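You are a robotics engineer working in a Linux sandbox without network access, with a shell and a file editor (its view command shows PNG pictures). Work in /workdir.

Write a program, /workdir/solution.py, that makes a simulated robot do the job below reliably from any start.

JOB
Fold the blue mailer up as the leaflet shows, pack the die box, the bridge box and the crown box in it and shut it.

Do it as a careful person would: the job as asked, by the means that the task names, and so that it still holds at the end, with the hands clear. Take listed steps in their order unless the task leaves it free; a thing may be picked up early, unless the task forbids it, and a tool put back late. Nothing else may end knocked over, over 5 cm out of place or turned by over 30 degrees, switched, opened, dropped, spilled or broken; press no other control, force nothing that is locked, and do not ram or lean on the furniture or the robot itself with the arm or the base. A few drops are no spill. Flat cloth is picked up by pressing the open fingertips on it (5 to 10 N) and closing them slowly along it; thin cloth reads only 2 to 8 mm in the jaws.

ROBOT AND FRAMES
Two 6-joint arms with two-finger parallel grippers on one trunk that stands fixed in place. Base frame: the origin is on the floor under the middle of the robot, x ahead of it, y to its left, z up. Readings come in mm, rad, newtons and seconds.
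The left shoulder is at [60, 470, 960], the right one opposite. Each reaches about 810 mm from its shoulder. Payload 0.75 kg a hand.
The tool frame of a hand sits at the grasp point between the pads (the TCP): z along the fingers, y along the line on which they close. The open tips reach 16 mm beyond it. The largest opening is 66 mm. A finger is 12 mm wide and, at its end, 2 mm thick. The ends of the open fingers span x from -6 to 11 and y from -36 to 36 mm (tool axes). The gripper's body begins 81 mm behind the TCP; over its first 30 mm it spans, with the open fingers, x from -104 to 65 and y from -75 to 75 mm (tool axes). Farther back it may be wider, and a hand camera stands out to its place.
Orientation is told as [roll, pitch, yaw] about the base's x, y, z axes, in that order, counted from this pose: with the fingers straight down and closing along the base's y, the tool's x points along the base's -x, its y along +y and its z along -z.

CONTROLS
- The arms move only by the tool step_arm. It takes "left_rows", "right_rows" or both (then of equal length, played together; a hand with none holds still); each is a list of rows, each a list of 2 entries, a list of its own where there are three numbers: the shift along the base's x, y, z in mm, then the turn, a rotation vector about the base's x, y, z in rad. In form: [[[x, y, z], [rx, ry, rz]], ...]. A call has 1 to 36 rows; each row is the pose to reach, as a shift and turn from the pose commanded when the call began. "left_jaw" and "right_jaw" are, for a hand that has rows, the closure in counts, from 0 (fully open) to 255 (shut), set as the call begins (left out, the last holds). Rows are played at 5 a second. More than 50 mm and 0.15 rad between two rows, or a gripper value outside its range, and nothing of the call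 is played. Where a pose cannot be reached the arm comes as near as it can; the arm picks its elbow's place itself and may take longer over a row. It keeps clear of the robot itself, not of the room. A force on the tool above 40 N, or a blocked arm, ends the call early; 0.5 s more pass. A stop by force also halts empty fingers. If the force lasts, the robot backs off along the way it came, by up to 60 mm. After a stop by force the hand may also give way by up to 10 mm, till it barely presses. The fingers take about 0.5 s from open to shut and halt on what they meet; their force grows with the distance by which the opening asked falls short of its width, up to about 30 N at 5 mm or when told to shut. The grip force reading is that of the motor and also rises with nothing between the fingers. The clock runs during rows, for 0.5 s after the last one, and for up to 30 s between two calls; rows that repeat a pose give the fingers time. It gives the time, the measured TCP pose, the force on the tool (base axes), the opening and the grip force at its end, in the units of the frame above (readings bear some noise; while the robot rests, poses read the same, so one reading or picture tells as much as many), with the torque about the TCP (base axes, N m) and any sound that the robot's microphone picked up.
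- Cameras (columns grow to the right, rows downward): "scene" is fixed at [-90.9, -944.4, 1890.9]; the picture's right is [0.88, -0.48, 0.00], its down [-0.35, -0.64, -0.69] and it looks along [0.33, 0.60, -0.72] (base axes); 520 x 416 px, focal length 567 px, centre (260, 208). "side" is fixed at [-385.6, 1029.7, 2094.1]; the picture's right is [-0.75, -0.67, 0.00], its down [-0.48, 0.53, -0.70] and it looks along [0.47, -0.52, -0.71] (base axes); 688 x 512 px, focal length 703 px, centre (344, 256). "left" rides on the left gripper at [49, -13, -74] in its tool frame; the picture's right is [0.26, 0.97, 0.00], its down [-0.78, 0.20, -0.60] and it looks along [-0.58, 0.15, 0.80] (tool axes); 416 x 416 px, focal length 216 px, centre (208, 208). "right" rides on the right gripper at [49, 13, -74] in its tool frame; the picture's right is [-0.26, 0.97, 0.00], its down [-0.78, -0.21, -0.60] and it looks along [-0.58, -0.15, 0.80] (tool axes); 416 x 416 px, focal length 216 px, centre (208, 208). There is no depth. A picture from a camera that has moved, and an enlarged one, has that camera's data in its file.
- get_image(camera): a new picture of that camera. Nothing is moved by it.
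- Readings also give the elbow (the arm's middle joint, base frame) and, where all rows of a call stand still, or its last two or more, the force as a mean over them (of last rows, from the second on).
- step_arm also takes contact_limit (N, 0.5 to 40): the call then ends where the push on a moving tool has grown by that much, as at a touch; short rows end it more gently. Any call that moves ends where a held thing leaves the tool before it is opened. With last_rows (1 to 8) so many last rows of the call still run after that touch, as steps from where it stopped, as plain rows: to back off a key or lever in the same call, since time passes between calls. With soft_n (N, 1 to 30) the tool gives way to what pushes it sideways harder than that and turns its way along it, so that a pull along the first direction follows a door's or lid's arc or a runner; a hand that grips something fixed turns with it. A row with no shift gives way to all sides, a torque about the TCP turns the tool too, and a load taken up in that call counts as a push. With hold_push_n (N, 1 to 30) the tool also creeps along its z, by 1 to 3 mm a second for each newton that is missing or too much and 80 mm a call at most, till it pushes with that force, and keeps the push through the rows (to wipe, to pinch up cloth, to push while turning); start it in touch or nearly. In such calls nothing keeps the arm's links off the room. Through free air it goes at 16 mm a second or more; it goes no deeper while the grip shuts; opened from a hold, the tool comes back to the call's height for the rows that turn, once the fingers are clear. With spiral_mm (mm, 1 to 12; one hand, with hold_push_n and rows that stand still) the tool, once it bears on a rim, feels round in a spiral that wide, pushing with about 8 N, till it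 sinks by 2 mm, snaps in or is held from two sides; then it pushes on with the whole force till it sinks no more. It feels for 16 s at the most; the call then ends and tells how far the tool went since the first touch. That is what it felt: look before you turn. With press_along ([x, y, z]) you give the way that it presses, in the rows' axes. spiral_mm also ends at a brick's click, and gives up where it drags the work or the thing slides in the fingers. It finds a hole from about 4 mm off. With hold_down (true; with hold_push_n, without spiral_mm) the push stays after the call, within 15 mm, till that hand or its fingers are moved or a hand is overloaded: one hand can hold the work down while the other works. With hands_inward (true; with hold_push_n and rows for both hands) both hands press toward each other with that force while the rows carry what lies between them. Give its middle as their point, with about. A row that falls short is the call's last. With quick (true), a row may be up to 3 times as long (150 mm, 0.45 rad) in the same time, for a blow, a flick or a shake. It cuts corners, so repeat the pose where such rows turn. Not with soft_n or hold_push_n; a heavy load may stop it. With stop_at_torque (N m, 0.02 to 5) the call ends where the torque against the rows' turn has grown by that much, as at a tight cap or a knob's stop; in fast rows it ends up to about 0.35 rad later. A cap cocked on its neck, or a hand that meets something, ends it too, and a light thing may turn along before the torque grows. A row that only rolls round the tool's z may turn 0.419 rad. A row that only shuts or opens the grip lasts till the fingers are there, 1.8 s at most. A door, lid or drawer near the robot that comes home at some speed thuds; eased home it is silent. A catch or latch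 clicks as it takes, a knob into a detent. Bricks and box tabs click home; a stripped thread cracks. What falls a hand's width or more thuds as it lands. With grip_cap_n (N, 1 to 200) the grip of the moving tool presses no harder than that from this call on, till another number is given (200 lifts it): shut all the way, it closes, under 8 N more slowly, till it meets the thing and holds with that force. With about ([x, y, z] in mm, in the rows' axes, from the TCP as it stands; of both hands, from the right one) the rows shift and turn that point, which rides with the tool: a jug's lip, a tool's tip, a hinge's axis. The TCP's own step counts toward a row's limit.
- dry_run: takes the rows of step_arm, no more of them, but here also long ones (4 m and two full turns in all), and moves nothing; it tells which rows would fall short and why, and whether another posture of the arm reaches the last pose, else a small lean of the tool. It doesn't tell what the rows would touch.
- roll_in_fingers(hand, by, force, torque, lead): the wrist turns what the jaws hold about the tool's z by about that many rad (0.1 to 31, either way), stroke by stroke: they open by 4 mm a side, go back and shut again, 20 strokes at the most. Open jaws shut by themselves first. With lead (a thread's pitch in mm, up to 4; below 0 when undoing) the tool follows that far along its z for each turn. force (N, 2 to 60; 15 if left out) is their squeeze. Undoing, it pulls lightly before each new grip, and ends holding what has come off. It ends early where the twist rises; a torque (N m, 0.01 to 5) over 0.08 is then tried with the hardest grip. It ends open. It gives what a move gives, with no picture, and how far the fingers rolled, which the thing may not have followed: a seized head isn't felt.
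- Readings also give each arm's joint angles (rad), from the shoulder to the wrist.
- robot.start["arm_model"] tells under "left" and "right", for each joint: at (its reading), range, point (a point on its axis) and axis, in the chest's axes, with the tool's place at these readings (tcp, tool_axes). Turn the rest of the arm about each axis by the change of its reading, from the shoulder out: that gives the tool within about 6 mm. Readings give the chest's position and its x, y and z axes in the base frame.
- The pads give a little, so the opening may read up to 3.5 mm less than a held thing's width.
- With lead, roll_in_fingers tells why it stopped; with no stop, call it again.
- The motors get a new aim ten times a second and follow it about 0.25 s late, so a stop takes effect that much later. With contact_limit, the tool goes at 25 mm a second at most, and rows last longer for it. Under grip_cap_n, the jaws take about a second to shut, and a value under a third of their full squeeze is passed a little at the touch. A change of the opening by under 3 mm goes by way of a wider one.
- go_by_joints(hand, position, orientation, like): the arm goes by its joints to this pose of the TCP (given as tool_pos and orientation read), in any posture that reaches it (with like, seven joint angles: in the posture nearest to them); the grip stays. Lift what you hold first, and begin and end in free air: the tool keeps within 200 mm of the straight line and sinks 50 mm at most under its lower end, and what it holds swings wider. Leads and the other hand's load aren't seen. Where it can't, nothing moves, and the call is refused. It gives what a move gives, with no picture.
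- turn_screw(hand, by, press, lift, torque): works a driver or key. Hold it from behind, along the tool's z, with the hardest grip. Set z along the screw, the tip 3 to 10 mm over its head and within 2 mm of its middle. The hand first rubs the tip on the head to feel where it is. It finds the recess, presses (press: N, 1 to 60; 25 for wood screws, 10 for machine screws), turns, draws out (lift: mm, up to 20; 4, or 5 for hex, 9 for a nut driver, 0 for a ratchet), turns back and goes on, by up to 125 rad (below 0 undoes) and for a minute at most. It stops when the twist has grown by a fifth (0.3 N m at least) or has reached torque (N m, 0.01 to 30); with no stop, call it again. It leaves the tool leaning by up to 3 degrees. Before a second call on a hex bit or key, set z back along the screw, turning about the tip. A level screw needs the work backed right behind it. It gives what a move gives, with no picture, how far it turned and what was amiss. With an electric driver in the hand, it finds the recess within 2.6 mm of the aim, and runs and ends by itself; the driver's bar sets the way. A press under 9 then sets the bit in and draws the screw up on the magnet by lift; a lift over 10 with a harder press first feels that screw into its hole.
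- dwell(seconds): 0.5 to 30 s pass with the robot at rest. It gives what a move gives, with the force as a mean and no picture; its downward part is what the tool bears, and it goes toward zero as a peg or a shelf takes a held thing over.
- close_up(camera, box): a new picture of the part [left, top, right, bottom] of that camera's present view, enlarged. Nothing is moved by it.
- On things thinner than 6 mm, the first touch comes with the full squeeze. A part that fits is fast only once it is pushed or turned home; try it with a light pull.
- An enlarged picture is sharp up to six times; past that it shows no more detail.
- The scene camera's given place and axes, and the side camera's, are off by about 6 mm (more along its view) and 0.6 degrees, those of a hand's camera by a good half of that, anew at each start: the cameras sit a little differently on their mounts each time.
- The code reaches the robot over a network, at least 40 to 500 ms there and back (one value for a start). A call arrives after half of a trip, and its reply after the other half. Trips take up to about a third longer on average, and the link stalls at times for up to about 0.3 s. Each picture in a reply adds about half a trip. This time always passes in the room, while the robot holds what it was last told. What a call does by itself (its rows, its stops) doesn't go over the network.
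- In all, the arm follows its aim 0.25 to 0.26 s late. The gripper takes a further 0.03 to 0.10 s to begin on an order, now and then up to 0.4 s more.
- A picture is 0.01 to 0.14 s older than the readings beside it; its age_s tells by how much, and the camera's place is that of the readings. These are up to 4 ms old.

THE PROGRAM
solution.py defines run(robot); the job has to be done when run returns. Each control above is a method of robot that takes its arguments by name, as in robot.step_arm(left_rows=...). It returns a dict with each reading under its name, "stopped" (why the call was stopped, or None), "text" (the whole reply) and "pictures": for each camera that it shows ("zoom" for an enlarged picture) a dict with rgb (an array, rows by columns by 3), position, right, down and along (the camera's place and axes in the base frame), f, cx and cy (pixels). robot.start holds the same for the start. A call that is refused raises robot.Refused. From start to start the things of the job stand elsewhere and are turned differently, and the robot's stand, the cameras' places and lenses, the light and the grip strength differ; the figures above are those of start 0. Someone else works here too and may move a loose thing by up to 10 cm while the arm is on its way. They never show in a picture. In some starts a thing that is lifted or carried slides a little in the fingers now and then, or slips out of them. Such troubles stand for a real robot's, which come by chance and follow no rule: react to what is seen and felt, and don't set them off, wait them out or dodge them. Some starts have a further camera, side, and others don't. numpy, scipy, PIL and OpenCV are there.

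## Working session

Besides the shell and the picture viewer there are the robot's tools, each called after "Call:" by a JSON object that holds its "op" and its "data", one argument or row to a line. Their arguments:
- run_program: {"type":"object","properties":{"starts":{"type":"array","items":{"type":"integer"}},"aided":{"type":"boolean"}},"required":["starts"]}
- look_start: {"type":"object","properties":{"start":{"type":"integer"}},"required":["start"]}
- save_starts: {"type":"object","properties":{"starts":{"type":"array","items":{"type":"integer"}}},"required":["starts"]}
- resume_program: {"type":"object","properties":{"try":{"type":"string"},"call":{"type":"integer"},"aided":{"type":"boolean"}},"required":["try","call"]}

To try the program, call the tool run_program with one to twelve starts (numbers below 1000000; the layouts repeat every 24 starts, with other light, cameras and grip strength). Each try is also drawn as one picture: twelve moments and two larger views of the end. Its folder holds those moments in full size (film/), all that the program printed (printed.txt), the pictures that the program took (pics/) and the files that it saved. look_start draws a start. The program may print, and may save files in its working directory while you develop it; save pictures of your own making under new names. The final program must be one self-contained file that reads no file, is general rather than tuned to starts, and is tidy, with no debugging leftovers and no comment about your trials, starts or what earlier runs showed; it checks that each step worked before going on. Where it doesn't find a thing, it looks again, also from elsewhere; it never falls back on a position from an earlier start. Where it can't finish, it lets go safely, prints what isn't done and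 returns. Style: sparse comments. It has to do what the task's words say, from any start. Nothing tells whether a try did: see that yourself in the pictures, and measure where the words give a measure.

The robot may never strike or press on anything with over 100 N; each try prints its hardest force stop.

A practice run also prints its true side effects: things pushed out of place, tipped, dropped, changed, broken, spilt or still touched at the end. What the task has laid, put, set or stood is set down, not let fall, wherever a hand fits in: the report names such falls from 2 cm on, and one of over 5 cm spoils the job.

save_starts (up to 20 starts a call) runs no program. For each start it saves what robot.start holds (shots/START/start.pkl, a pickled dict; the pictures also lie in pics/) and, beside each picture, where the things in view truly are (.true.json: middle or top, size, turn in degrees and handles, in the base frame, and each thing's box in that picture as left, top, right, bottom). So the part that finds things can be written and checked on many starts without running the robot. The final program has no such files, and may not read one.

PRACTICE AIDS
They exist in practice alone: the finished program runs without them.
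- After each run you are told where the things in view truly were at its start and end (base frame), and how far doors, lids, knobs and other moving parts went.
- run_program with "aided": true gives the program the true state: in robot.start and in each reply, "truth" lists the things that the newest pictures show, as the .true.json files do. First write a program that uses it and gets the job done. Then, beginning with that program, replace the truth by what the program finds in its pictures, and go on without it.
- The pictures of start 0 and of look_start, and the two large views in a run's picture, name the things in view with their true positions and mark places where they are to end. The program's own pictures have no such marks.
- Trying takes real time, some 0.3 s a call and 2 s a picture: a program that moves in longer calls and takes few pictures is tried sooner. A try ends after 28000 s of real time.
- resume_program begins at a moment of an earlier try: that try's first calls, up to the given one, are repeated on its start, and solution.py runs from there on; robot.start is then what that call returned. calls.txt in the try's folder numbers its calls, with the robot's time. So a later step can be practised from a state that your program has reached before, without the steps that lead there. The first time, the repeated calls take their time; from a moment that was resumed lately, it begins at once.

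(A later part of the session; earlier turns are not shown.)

```bash
cd /workdir && sed -n 450,548p src/job.py; cat src/arm.py
```

```text
        poses = plan(self.arrange(arm, options, plan, OPEN, ['tuck', 'lid', 'front']))[0]
        self.travel(arm, *poses[0], OPEN)
        for done, (pose, (lid, tuck)) in enumerate(zip(poses[1:], way[1:] + [(level, 0)]), 1):
            push = np.interp(level - lid, (0, 22, 38, 55), (0, 3, 2, 0)) * back - (1.5 if tuck else 4) * UP
            self.move({arm: [(*pose, push)]}, speed=40)
            self.glimpse('in', arm, 'lid', 'tuck', 'back')
            if 30 < level - lid < 70:
                self.settle(arm, within=2.5)
                self.glimpse('settled', arm, 'lid', 'tuck', 'back')
            if jammed := np.linalg.norm(arm.p - pose[0]) > 13:
                break
        # A lid that is not down is wedged between the fingers, and comes free only the way it went in.
        p, R = pose
        self.move({arm: poses[done::-1] if jammed else [(p + 10 * UP, R), (p + 150 * UP - 50 * back, R)]}, speed=80)
        self.glimpse('free', arm, 'lid', 'tuck')
        self.let_go(self.holder)
        self.stand_back(self.holder)
        self.holder = None
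        self.guesses = [{'lid': level - 1, 'tuck': 81}, {'lid': 48, 'tuck': 58}, {'lid': 25, 'tuck': 65}]
        return self.guesses[0]

    def press_lid(self, arm):
        m = self.mailer
        R = pointing(bearing(m.p - arm.shoulder), 80)
        self.press(arm, m.at(-25, 0, WALL) + sole(R), R, 6)
        self.glimpse('press', arm, 'lid', 'tuck', 'front', 'back')
        self.let_go(arm, 40)
        self.done.add('lid pressed')
        return {'lid': 180 - m['back']}

    def raise_back(self, arm):
        """One hand raises the back wall by its ear; the other takes it over, stands it up and keeps it so."""
        other = self.other(arm)
        if self.mailer['back'] > 30:
            with contextlib.suppress(NoWay):
                self.take_back(other)
                return self.lean_back(other, 68)
        for most, ear in itertools.product((84, 78, 72, 66), (80, 72)):
            try:
                self.carry(arm, self.take(arm, HANDLE, [(99, 116)], (-105, -115, -125, -135, -145),
                                          self.between({HANDLE: ear}, {'back': most, HANDLE: ear}, 6), BASE_HOLDS))
                break
            except NoWay:
                continue
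        else:
            raise NoWay('the back ear is out of reach')
        p, R = arm.aim
        self.move({arm: [(p - UP, R, -4 * UP)]})
        self.holder = arm
        self.glimpse('raised', arm, 'back', 'front', HANDLE)
        self.look(other, {'back': most, HANDLE: ear}, spread=0.1)
        self.take_back(other)
        self.glimpse('taken', other, 'back', 'front', HANDLE)
        self.unpinch(arm)
        return {**self.lean_back(other, 68), HANDLE: 84}

    def take_back(self, arm):
        states = [self.mailer.folded({'back': a}) for a in (self.mailer['back'], 68, 87)]
        p, R, m = self.take(arm, 'back', [(u, -74) for u in (92, 98, 104)], (112, 118, 124, 106), states, (),
                            [('back_ear', -1), ('wing', -1)])[0]
        axes, origin = (part[INDEX['back']] for part in m.frames())
        self.holder, self.grasp = arm, ((p - origin) @ axes, axes.T @ R)

    def lean_back(self, arm, degrees):
        """Sets the angle of the pinched back wall, and presses the mailer down by it."""
        poses = []
        for m in self.between({}, {'back': degrees}, 2)[1:]:
            axes, origin = (part[INDEX['back']] for part in m.frames())
            poses.append((origin + axes @ self.grasp[0] - UP, axes @ self.grasp[1], -6 * axes[:, 0]))
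        self.move({arm: poses}, speed=50)
        return {'back': degrees}

    def overturn(self, arm, s):
        """While the other hand tips the mailer, one finger gets under a side; it pushes that up and over the ears."""
        m, other, inward = self.mailer, self.other(arm), -s * self.mailer.R[:, 1]
        inner, top, outer = ('inner', s), ('top', s), ('outer', s)
        tip, foot = turn(np.radians(7) * s * m.R[:, 0]), m.at(0, -s * HALF_V, 0)
        tipped = m.copy()
        tipped.p, tipped.R = foot + tip @ (m.p - foot), tip @ m.R
        way = [(a, 0, 0) for a in (24, 40, 57, 74, 90)] + [(90, b, 0) for b in (22, 45, 68, 88)] + [(90, 88, c) for c in (20, 40, 58)]
        states = [tipped] * 2 + [m.folded({outer: a, top: b, inner: c}) for a, b, c in way]

        def plan(R):
            along, poses = unit(R[:, 2] - m.R[:, 0] * (R[:, 2] @ m.R[:, 0])), []
            for k, state in enumerate(states):
                edge, crease = (state.on(inner, -8, v * s, -CARD / 2) for v in (223.2, 160.25))
                p = edge + (30 if k < 4 else 22) * min(along, unit(crease - edge), key=lambda way: way @ inward)
                poses.append(behind(p + sole(R) - 12 * (k == 0) * inward, R, inward, OPEN if k < 4 else 20))
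            return poses, states

        options = leaning(arm, inward, (28, 24, 20, 16), [s * -k for k in (12, 18, 6, 25, 0)])
        poses = plan(self.arrange(arm, options, plan, 20, side_parts(s)))[0]
        (p, R), down = other.aim, other.force
        self.travel(arm, poses[0][0] - 45 * poses[0][1][:, 2], poses[0][1], OPEN)
        self.move({other: [(p, R), (foot + tip @ (p - foot) + 2 * UP, tip @ R)]}, speed=40)
        self.glimpse('tipped', arm, outer, top, inner)
        self.move({arm: poses[:2]}, speed=60)
        self.move({arm: poses[2:4], other: [(p, R), (p, R, -12 * UP)]}, speed=50)
        self.glimpse('under', arm, outer, top, inner)
# ---------------------------------------------------------------- the arms
TOOL_DOWN = np.diag([-1.0, 1, -1])
TIP = np.array([3.2, 0, 16.0])
OPEN = 66.0


def _spin(axis, a):
    c, s = np.cos(a), np.sin(a)
    return np.array({'x': [[1, 0, 0], [0, c, -s], [0, s, c]], 'y': [[c, 0, s], [0, 1, 0], [-s, 0, c]],
                     'z': [[c, -s, 0], [s, c, 0], [0, 0, 1]]}[axis])


def pointing(heading, dip=90, roll=0):
    """Tool axes with the fingers at this heading and dip; without roll they close level, across the heading."""
    heading, dip, roll = np.radians([heading, dip, roll])
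    return _spin('z', heading) @ _spin('y', dip - np.pi / 2) @ TOOL_DOWN @ _spin('z', roll)


# The hand's body as blocks (low and high corner), from the fingertips: slide rail, both cameras, wrist.
BLOCKS = np.array([((-22, -78, -127), (22, 78, -97)), ((22, -20, -110), (62, 20, -82)),
                   ((-108, -22, -161), (-30, 22, -116)), ((-30, -30, -230), (30, 30, -127))], float)
BODY = np.array([(x, y, z) for low, high in BLOCKS
                 for x in np.linspace(low[0], high[0], 3) for y in np.linspace(low[1], high[1], 2 + int(high[1] / 20))
                 for z in np.linspace(low[2], high[2], 2 + int((high[2] - low[2]) / 40))])


def hand_points(p, R, width):
    fingers = [(x * (5 + 0.345 * d), s * (width / 2 + y), -d) for d in (0, 15, 30, 50, 70)
               for x in (-1, 1) for s in (1, -1) for y in (0.1 * d, 2.2 + 0.43 * d)]
    return p + np.vstack([BODY, fingers]) @ R.T


def body_gap(points, p, R):
    local = ((points - p) @ R)[:, None]
    return np.sqrt((np.maximum(np.maximum(BLOCKS[:, 0] - local, local - BLOCKS[:, 1]), 0) ** 2).sum(2).min(initial=1e6))


def finger_gap(points, p, R, width):
    x, y, z = ((points - p) @ R).T
    d, y = np.clip(-z, 0, 72), np.abs(y) - width / 2
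    outside = [np.abs(x) - 5 - 0.345 * d, np.maximum(0.1 * d - y, y - 2.2 - 0.43 * d), np.maximum(z, -97 - z)]
    return np.sqrt((np.maximum(outside, 0) ** 2).sum(0).min(initial=1e6))


class Arm:
    """One arm. Joints: azimuth, shoulder, elbow, forearm roll, wrist pitch, wrist roll.

    Its poses are those of the point midway between the fingertips, corrected by the calibration."""
    LOW = np.array([-3.0, -1.7, 0.55, -2.95, 0.25, -2.95])
    HIGH = np.array([3.0, 1.2, 3.0, 2.95, 2.1, 2.95])
    STIFFNESS = np.array([43, 265, 227, 10.4, 37, 10.4])
    UPPER, FORE, HAND = 305.94, 300.0, 199.7
    BEND = np.arctan2(60, 300)
    FLANGE = np.array([[0, 0, 1.0], [0, 1, 0], [-1, 0, 0]])

    def __init__(self, name, start):
        self.name, self.side = name, 1 if name == 'left' else -1
        self.shoulder = np.array(start['chest position']) + [60, 470 * self.side, 0]
        self.offset, self.mount = np.zeros(6), np.zeros(6)
        self.read(start)
        self.restart(self.tool(self.q))

    def read(self, reply):
        s = -self.side
        self.q = np.array(reply[self.name + '_joint angles'])[[0, 1, 3, 4, 5, 6]] * [s, 1, 1, s, 1, s]
        self.width = reply[self.name + '_grip_width']
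        self.told = (np.array(reply[self.name + '_tool_pos']),
                     Rotation.from_euler('xyz', reply[self.name + '_orientation']).as_matrix() @ TOOL_DOWN)

    def restart(self, sent):
        self.sent, self.goal = sent, self.q.copy()
        self.way, self.trim, self.force = np.zeros(6), np.zeros(6), np.zeros(3)

    def chain(self, q):
        """Elbow, wrist and the tool's axes."""
        R = _spin('z', q[0])
        elbow = self.shoulder + R @ _spin('y', q[1] + self.BEND)[:, 2] * self.UPPER
        R = R @ _spin('y', q[1] + q[2] - np.pi / 2)
        return elbow, elbow + R[:, 0] * self.FORE, R @ _spin('x', q[3]) @ _spin('y', q[4]) @ _spin('x', q[5]) @ self.FLANGE

    def tool(self, q):
        _, wrist, R = self.chain(q)
        return wrist + R[:, 2] * self.HAND, R

    def pose(self, q):
        p, R = self.tool(q + self.offset)
        return p + R @ TIP, R

    @property
    def p(self):
        return self.pose(self.q)[0]

    @property
    def R(self):
        return self.pose(self.q)[1]

    @property
    def aim(self):
        return self.pose(self.goal)

    def swing(self, R):
        return np.linalg.norm(rotvec(R @ self.aim[1].T))

    def joints(self, p, R):
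        d = p - R @ TIP - R[:, 2] * self.HAND - self.shoulder
        a, b, reach = self.UPPER, self.FORE, np.linalg.norm(d)
        lift = np.arccos(np.clip((a * a + reach * reach - b * b) / (2 * a * reach), -1, 1))
        bend = np.arccos(np.clip((reach * reach - a * a - b * b) / (2 * a * b), -1, 1))
        q = [np.arctan2(d[1], d[0]), np.arctan2(np.hypot(d[0], d[1]), d[2]) - lift - self.BEND, bend + self.BEND]
        W = (_spin('z', q[0]) @ _spin('y', q[1] + q[2] - np.pi / 2)).T @ R @ self.FLANGE.T
        wrist = [np.arctan2(W[1, 0], -W[2, 0]), np.arccos(np.clip(W[0, 0], -1, 1)), np.arctan2(W[0, 1], W[0, 2])]
        return np.array(q + wrist) - self.offset

    def room(self, poses):
        """How far, in rad, these poses in a row stay from the joints' limits."""
        q = np.unwrap([self.joints(*pose[:2]) for pose in poses], axis=0)
        return min((q - self.LOW).min(), (self.HIGH - q).min())

    def torque(self, q, force):
        here = self.pose(q)[0]
        return np.array([(self.pose(q + 1e-3 * e)[0] - here) @ force for e in np.eye(6)])

    def command(self, q, force):
        """Takes q as the next goal; gives the pose to ask for, allowing for sag, friction and a force to exert."""
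        elbow, wrist, R = self.chain(q)
        out = np.array([np.cos(q[0]), np.sin(q[0]), 0])
        upper, fore, hand = (elbow - self.shoulder) @ out, (wrist - elbow) @ out, R[:, 2] @ out
        sag = np.array([0, 0.0564 * upper + 0.0386 * fore + 2.84 * hand, 0.0273 * fore + 2 * hand, 0, 0, 0])
        sag[3:5] = 5 * np.hypot(*R[:2, 2]) * np.array([0, np.cos(q[3])])
        friction = np.array([5.4, 0.5 + 0.53 * abs(sag[1]), 6.9, 2.5, 2.2, 5.0])
        spring = self.torque(q, force) / self.STIFFNESS if force.any() else 0
        self.way = np.clip(self.way + (q - self.goal) / 0.0015, -1, 1)
        self.trim *= np.exp(-np.abs(q - self.goal) / 0.15)
        self.goal, self.force = q, force
        return self.tool(q + (self.way * friction - sag) / 1000 + spring + self.trim)

    def between(self, a, b, t):
        """The pose at share t of the way between two sets of joint angles."""
        (p0, R0), (p1, R1) = self.pose(a), self.pose(b)
        if np.abs(b - a)[3:].max() < 0.8:
            R = turn(t * rotvec(R1 @ R0.T)) @ R0
        else:
            R = self.pose(a + t * (b - a))[1]
        return p0 + t * (p1 - p0), R

    def balls(self):
        elbow, wrist, _ = self.chain(self.q + self.offset)
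        hand = hand_points(self.p, self.R, self.width)
        links = np.vstack([np.linspace(self.shoulder, elbow, 10), np.linspace(elbow, wrist, 10)])
        return [(links, 75), (hand[:len(BODY)], 30), (hand[len(BODY):], 16)]

    def camera(self, picture):
        """Where the hand's camera is said to sit, in tool axes."""
        p, R = self.told
        axes = np.column_stack([picture['right'], picture['down'], picture['along']])
        return (np.array(picture['position']) - p) @ R, Rotation.from_matrix(R.T @ axes).as_matrix()


def counts(width):
    return int(np.interp(width, [0, 0.5, 4, 14, 25, 45, 56, OPEN], [255, 250, 240, 200, 160, 80, 40, 0]))


class Body:
    """Both arms, moved along fingertip poses (place, axes) or (place, axes, force to exert)."""

    def __init__(self, robot):
        self.robot = robot
        self.left, self.right = self.arms = [Arm(name, robot.start) for name in ('left', 'right')]

    def call(self, control, **arguments):
        try:
            reply = getattr(self.robot, control)(**arguments)
        except self.robot.Refused as refusal:
            raise Trouble(f'{control} was refused: {refusal}') from None
        if 'left_tool_pos' in reply:
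            for arm in self.arms:
                arm.read(reply)
        return reply

    def jump(self, arm, p, R):
        """Goes by the joints, in free air; afterwards the commanded pose is known for sure."""
        q = arm.joints(p, R)
        p, R = arm.tool(q)
        s = -arm.side
        self.call('go_by_joints', hand=arm.name, position=p.tolist(), like=np.insert(q * [s, 1, 1, s, 1, s], 2, 0).tolist(),
                  orientation=Rotation.from_matrix(R @ TOOL_DOWN).as_euler('xyz').tolist())
        arm.restart((p, R))

    def move(self, paths, speed=140, jaws=None, rest=0, **options):
        """paths: for each arm a list of poses; the arms go through theirs in step. jaws: openings in mm."""
        plans = {arm: [] for arm in paths}
        for k in range(max(map(len, paths.values()))):
            legs, rows = {}, 1
            for arm, path in paths.items():
                p, R, *force = path[min(k, len(path) - 1)]
                q0, f0 = plans[arm][-1] if plans[arm] else (arm.goal, arm.force)
                q = arm.joints(np.asarray(p, float), R)
                if np.linalg.norm(arm.pose(q)[0] - p) > 3:
                    raise Trouble(f'the {arm.name} arm cannot reach {np.round(p)}')
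                legs[arm] = q0, q, f0, np.array(force[0] if force else np.zeros(3), float)
                probes = [arm.between(q0, q, t) for t in np.linspace(0, 1, 5)]
                swing = 4 * max(np.linalg.norm(rotvec(b[1] @ a[1].T)) for a, b in zip(probes, probes[1:]))
                rows = max(rows, swing / min(0.115, speed / 700), np.linalg.norm(p - probes[0][0]) / (speed / 5),
                           np.linalg.norm(legs[arm][3] - f0) / 4)
            rows = int(np.ceil(rows))
            for arm, (q0, q, f0, f) in legs.items():
                plans[arm] += [(arm.joints(*arm.between(q0, q, t)), f0 + t * (f - f0)) for t in np.arange(1, rows + 1) / rows]
        poses = {arm: [arm.command(*step) for step in plan + plan[-1:] * rest] for arm, plan in plans.items()}
        options.update({arm.name + '_jaw': counts(width) for arm, width in (jaws or {}).items()})
        self.play(poses, options)

    def play(self, poses, options):
        def gap(a, b):
            return max(np.linalg.norm(a[0] - b[0]) / 48, np.linalg.norm(rotvec(a[1] @ b[1].T)) / 0.145)

        while any(poses.values()):
            rows, last = {arm: [] for arm in poses}, {arm: arm.sent for arm in poses}
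            for _ in range(36):
                if not any(poses.values()) or any(r and np.linalg.norm(r[-1][1]) > 2.8 for r in rows.values()):
                    break
                share = 1 / np.ceil(max(gap(poses[arm][0], last[arm]) for arm in poses) + 1e-9)
                for arm in poses:
                    (p0, R0), (p, R) = last[arm], poses[arm].pop(0) if share == 1 else poses[arm][0]
                    p, R = last[arm] = p0 + share * (p - p0), turn(share * rotvec(R @ R0.T)) @ R0
                    rows[arm].append([(p - arm.sent[0]).tolist(), rotvec(R @ arm.sent[1].T).tolist()])
            reply = self.call('step_arm', **{arm.name + '_rows': rows[arm] for arm in rows}, **options)
            short = [key for key in reply if 'out of reach' in key or 'short' in key]
            for arm in poses:
                arm.sent = last[arm]
            if reply['stopped'] or short and any(np.linalg.norm(arm.told[0] - arm.sent[0]) > 20 for arm in poses):
                for arm in poses:
                    arm.restart(arm.told)
                raise Stopped(f"a move was cut short: {reply['stopped'] or short[0]}")

    def settle(self, *arms, within=1.2):
        """Works off what the joints still lack of their goals."""
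        for _ in range(3):
            poses = {}
            for arm in arms:
                if np.linalg.norm(arm.p - arm.aim[0]) > within:
                    lack = arm.goal - arm.q
                    off = np.abs(lack) > 0.0012
                    onward = np.sign(lack) * arm.way > 0.5
                    arm.trim += np.clip(lack, -0.03, 0.03) * (off & onward)
                    arm.way = np.where(off, np.sign(lack), arm.way)
                    poses[arm] = [arm.command(arm.goal, arm.force)]
            if not poses:
                break
            self.play(poses, {})

    def grip(self, arm, width, **options):
        self.move({arm: [(*arm.aim, arm.force)]}, jaws={arm: width}, rest=1, **options)
```

```bash
cd /workdir; cat src/x_dev.py
```

```text
import pickle
from PIL import Image
np.set_printoptions(precision=1, suppress=True, linewidth=200)
say = print
if __name__ != 'sol':
    LOG = open('log.txt', 'w', buffering=1)
    def print(*a, **k): say(*a, file=LOG, **k)
class Dev:
    n = 0
    calls = 0
    def call(self, control, **a):
        r = super().call(control, **a)
        self.calls += 1
        if 'truth' in r:
            self.now = {t['name']: t for t in r['truth']}
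            self.T = {**(self.T if control in ('get_image', 'close_up') else {}), **self.now} if control in ('get_image', 'close_up') else {}
        if 't' in r: self.t = r['t']
        if 'left_tool_pos' in r: self.last = r
        if r.get('stopped') or 'click' in r.get('text', '') or 'thud' in r.get('text', '') or 'sound' in r:
            print('   !!', self.calls, (r.get('stopped') or '')[:75], r.get('stopped') and [np.round(r[a + '_ft_force']) for a in ('left', 'right')], [l for l in r['text'].split('\n') if 'click' in l or 'thud' in l][:2])
        if any('out of reach' in k or 'short' in k for k in r): print('   !! SHORT', self.calls + 0, {k: v for k, v in r.items() if 'reach' in k or 'short' in k}, [(a.p - a.aim[0]) for a in self.arms], r['text'][:300].replace('\n', '|'))
        return r
    whys = []; T = {}; now = {}
    @property
    def real(self): return type(self.robot).__name__ != 'Mock'
    def glimpse(self, tag, arm, *names):
        if not self.real: return
        self.call('get_image', camera=arm.name); now = self.now; m = self.mailer
        print(f"  {tag} #{self.calls} at{m.local(arm.p)} e{(arm.p - arm.aim[0]) @ m.R} F{np.round(np.array(self.last[arm.name + '_ft_force']) @ m.R)} w{arm.width}", now.get('dispatch board' if tag == 'push' else 'blue mailer', {}).get('centre'), now.get('dispatch board', {}).get('yaw') if tag == 'push' else '', *[now.get(self.true_name(n), {}).get('now') for n in names])
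    def saw(self, m, views):
        T = self.T; t = T.get('blue mailer'); ab = lambda n: n[:2] if isinstance(n, str) else 'rl'[n[1] > 0] + ''.join(w[0] for w in n[0].split('_'))
        out = []
        for n in NAMES[1:]:
            k = T.get(self.true_name(n), {}).get('now')
            if abs(m[n] - self.said.get(n, 0)) > 4 or k is not None and abs(k - m[n]) > 3.5:
                out.append(f"{ab(n)}={m[n]:.0f}" + (f"({k:.0f})" if k is not None and abs(k - m[n]) > 2 else '?' if k is None and T else ''))
                self.said = {**self.said, n: m[n]}
        print(f"  saw z{self.n} #{self.calls} t{self.t:.0f} {m.p[:2]} {np.degrees(m.yaw):.1f}", f"e{(m.p - t['centre'])} {np.degrees(m.yaw) - t['yaw'] - 90:.1f}" if t else '', f"{share_found(views):.2f}", *out)
        pickle.dump(dict(tag='look', truth=T, before=self.mailer.__dict__, mailer=m.copy().__dict__, arms=[(a.q, a.offset, a.width) for a in self.arms],
                         views={k: {j: x for j, x in v.__dict__.items() if j not in ('blue', 'tint', 'dark', 'dim', 'votes')} for k, v in enumerate(views)}), open(f'v{self.n:02d}.pkl', 'wb'))
        ims = []
        for v in views:
            im = v.rgb.copy()
            for p in edges_in_view(m, v)[2][::2]: cv2.circle(im, np.round(p - .5).astype(int).tolist(), 1, (255, 255, 0), -1)
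            ims.append(cv2.resize(im, (v.width * 416 // v.height, 416)))
        self.keep(np.hstack(ims), 'look')
    said = {}
    def look(self, *a, **k):
        m = super().look(*a, **k); self.store(str(self.calls), quiet=True); return m
    def hindrance(self, arm, poses, width, touch=(), alone=False, margin=4, mailer=None):
        why = super().hindrance(arm, poses, width, touch, alone, margin, mailer)
        if why == 'the card' and len(poses) == 1 and mailer:
            out = []
            for n in NAMES:
                c = mailer.cloud([k for k in NAMES if k != n]); r = c[c[:, 2] > TABLE + 5]
                out.append((body_gap(c, *poses[0][:2]) - 2, 'body', str(n)))
                if n not in touch: out.append((finger_gap(r, *poses[0][:2], width), 'finger', str(n)))
            why = ' '.join(min(out)[1:])
        return why
    def why(self, why, poses):
        arm = self.worker
        if why == 'the joints':
            q = np.unwrap([arm.joints(*p[:2]) for p in poses], axis=0); lo, hi = q - arm.LOW, arm.HIGH - q
            k, j = np.unravel_index(np.minimum(lo, hi).argmin(), q.shape); why = f"q{j}{'-' if lo[k, j] < 0 else '+'}"
        elif not why:
            o = self.other(arm); why = f'gap{min(min(body_gap(h, *o.aim), finger_gap(h, *o.aim, 14)) for h in [hand_points(*p[:2], 20) for p in poses]) // 5 * 5:.0f}'
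        self.whys = self.whys + [why]
        if __import__('os').environ.get('V'): print('       ', np.round(poses[0][1][:, 2] @ self.mailer.R, 2).tolist(), np.round(poses[0][1][:, 0] @ self.mailer.R, 1).tolist(), why)
    def chosen(self, arm, poses, stance, gap):
        m = self.mailer; f = lambda v: np.round(v @ m.R, 2).tolist()
        print(f"     {arm.name} z{f(poses[0][1][:, 2])}>{f(poses[-1][1][:, 2])} x{poses[0][1][:, 0] @ m.R} other at{m.local(stance[0])} z{f(stance[1][:, 2])} x{stance[1][:, 0] @ m.R} gap {gap:.0f}")
    def arrange(self, *a):
        self.whys = []; self.worker = a[0]
        try: return super().arrange(*a)
        except Trouble:
            print('      ', collections.Counter(self.whys)); raise
    probing = True
    def probe(self, tag, arm, name, width):
        if not self.probing: return
        self.call('get_image', camera=arm.name); R = arm.R; m = self.mailer
        y = R[:, 1] * np.sign(R[:, 1] @ -self.outward(name)); now = getattr(self, 'now', {})
        print(f" {tag} tip{m.local(arm.p - width / 2 * y - sole(R))} e{(arm.p - arm.aim[0]) @ m.R} a={now.get(self.true_name(name), {}).get('now')} c{now.get('blue mailer', {}).get('centre')} w{arm.width}")
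    def probe_all(self, arm, m):
        if self.probing != 2: return
        v = self.fixed_view('side', m.at(20, 0, 50), 260); self.keep(v.rgb, 'p')
        self.ang(f"  e{(arm.p - arm.aim[0]) @ m.R} w{arm.width}", 2.5)
    def show(self, tag='', *arms):
        print(f'{tag} #{self.calls} t{self.t:.0f}', *[f"{a.name[0]} at{self.mailer.local(a.p)} e{(a.p - a.aim[0]) @ self.mailer.R} F{np.round(np.array(self.last[a.name + '_ft_force']) @ self.mailer.R)} w{a.width}" for a in arms or self.arms])
    def ang(self, tag='', thr=0.9):
        now = getattr(self, 'now', {})
        m = now.get('blue mailer', {})
        ab = lambda n: ''.join(w[0] for w in n.split()[2:]) + ('' if len(n.split()) > 3 else n.split()[-1][1:])
        print('  ', tag, m.get('centre'), m.get('yaw'), m.get('tilt'), ' '.join(f"{ab(n)}={t['now']:.0f}" for n, t in sorted(now.items()) if 'now' in t and abs(t['now']) > thr))
    def snap(self, tag, centre=None, radius=200, cams=None):
        for name in cams or self.fixed:
            v = self.fixed_view(name, self.mailer.at(20, 0, 50) if centre is None else centre, radius) if name in self.fixed else self.hand_view(getattr(self, name))
            self.keep(v.rgb, f'{tag}_{name}')
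            self.ang(tag + ' ' + name)
    def keep(self, rgb, name):
        Image.fromarray(rgb).save(f'z{self.n:02d}_{name}.png'); self.n += 1
    def store(self, tag, quiet=False):
        self.snapshots = getattr(self, 'snapshots', {})
        for v in self.fixed.values():
            for k in ('rgb', 'blue', 'tint', 'dark', 'dim', 'votes'): v.__dict__.pop(k, None)
        d = {k: v for k, v in self.__dict__.items() if k not in ('robot', 'worker', 'snapshots', 'arms', 'left', 'right', 'fixed', 'mailer', 'last', 'now')}
        d.update(home=None, _home=(self.home.p, self.home.yaw))
        d.update(holder=self.holder and self.holder.name, blocks={}, _blocks={k: (b.p, b.yaw) for k, b in self.blocks.items()})
        d.update(_arms=[a.__dict__ for a in self.arms], _fixed={k: v.__dict__ for k, v in self.fixed.items()}, _mailer=self.mailer.__dict__)
        pickle.dump(d, open(f'state_{tag}.pkl', 'wb'))
        if not quiet: print(f'== state {tag} after call {self.calls}, t {self.t:.0f}')
    def restore(self, robot, blob):
        import base64, zlib
        d = pickle.loads(zlib.decompress(base64.b64decode(blob)))
        def make(cls, dd):
            o = cls.__new__(cls); o.__dict__.update(dd); return o
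        self.left, self.right = self.arms = [make(Arm, a) for a in d.pop('_arms')]
        self.fixed = {k: make(View, v) for k, v in d.pop('_fixed').items()}
        self.mailer = make(Mailer, d.pop('_mailer'))
        self.blocks, self.holder, self.touched, self.done, self.tries, self.fast, self.cramped = {}, None, [], set(), collections.Counter(), {}, False; self.guesses = []; d.pop('things', 0)
        self.__dict__.update(d); self.robot = robot; self.last = robot.start
        self.holder = self.holder and getattr(self, self.holder); self.blocks = {k: Block(k, *v) for k, v in d.get('_blocks', {}).items()}
        if '_home' in d: self.home = Block('board', *d['_home'])
        return self
    TRUE = {'front': 'front wall', 'back': 'back wall', 'lid': 'lid', 'tuck': 'tuck flap', 'front_ear': 'front ear', 'back_ear': 'back ear', 'wing': 'lid wing', 'outer': 'outer wall', 'top': 'wall top', 'inner': 'inner wall'}
    def true_name(self, n):
        return 'blue mailer ' + (self.TRUE[n] if isinstance(n, str) else ('left ' if n[1] > 0 else 'right ') + self.TRUE[n[0]])
    def peek(self, tag, centre=None, radius=220, hands=None, save=True, expect=None, keep=False):
        m = self.mailer.copy() if keep else self.mailer; T = {}; views = {}
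        for name in list(self.fixed) + [a.name for a in (self.arms if hands is None else hands)]:
            views[name] = self.fixed_view(name, m.at(30, 0, 50) if centre is None else centre, radius) if name in self.fixed else self.hand_view(getattr(self, name))
            T.update(self.now)
        self.now = T; before = m.copy()
        for n in NAMES[1:]:
            t = T.get(self.true_name(n))
            if t: m[n] = t['now']
        t = T.get('blue mailer')
        if t:
            if not hasattr(self, 'bias'): self.bias = (m.p - t['centre'], m.yaw - np.radians(t['yaw']))
            m.p, m.R = np.r_[(t['centre'] + self.bias[0])[:2], 741.5], turn([0, 0, np.radians(t['yaw']) + self.bias[1]])
        if save:
            pickle.dump(dict(tag=tag, truth=T, before=before.__dict__, mailer=m.copy().__dict__, arms=[(a.q, a.offset, a.width) for a in self.arms],
                             views={k: {j: x for j, x in v.__dict__.items() if j not in ('blue', 'tint', 'dark', 'dim', 'votes')} for k, v in views.items()}), open(f'v{self.n:02d}_{tag}.pkl', 'wb'))
            H = 416
            self.keep(np.hstack([cv2.resize(v.rgb, (v.width * H // v.height, H)) for v in views.values()]), tag)
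        if not keep: fit(m, list(views.values()), unsure(1.5, 0.7, creases=0.5), reaches=(4, 3, 2, 1.5))
        self.ang(tag); self.T = T
    def dev_things(self, T=None):
        self.blocks = {n: Block(n, c, np.radians(y)) for n, c, y in (('board', (507, -183, 740), -93), ('die box', (587, -188, 745), -87), ('bridge box', (502, -183, 745), -94), ('crown box', (422, -178, 745), -100))}
    def spotted(self, block):
        t = self.now.get(block.name.replace('board', 'dispatch board')); al = 90 if block.name[0] == 'c' else 180
        print(f"  spot {block.name} {block.p} {np.degrees(block.yaw):.0f}", f"local{self.mailer.local(block.p)[:2]}" if self.inside(block.p) else '', f"e{block.p[:2] - t['centre'][:2]} {(np.degrees(block.yaw) - t['yaw'] + al / 2) % al - al / 2:.0f} z{t['centre'][2]} tilt{t['tilt']}" if t else '')
    def steps(self, n=99, until=None):
        for _ in range(n):
            step = self.next_step()
            if not step or until and until in step[0]: break
            self.advance(*step)
```

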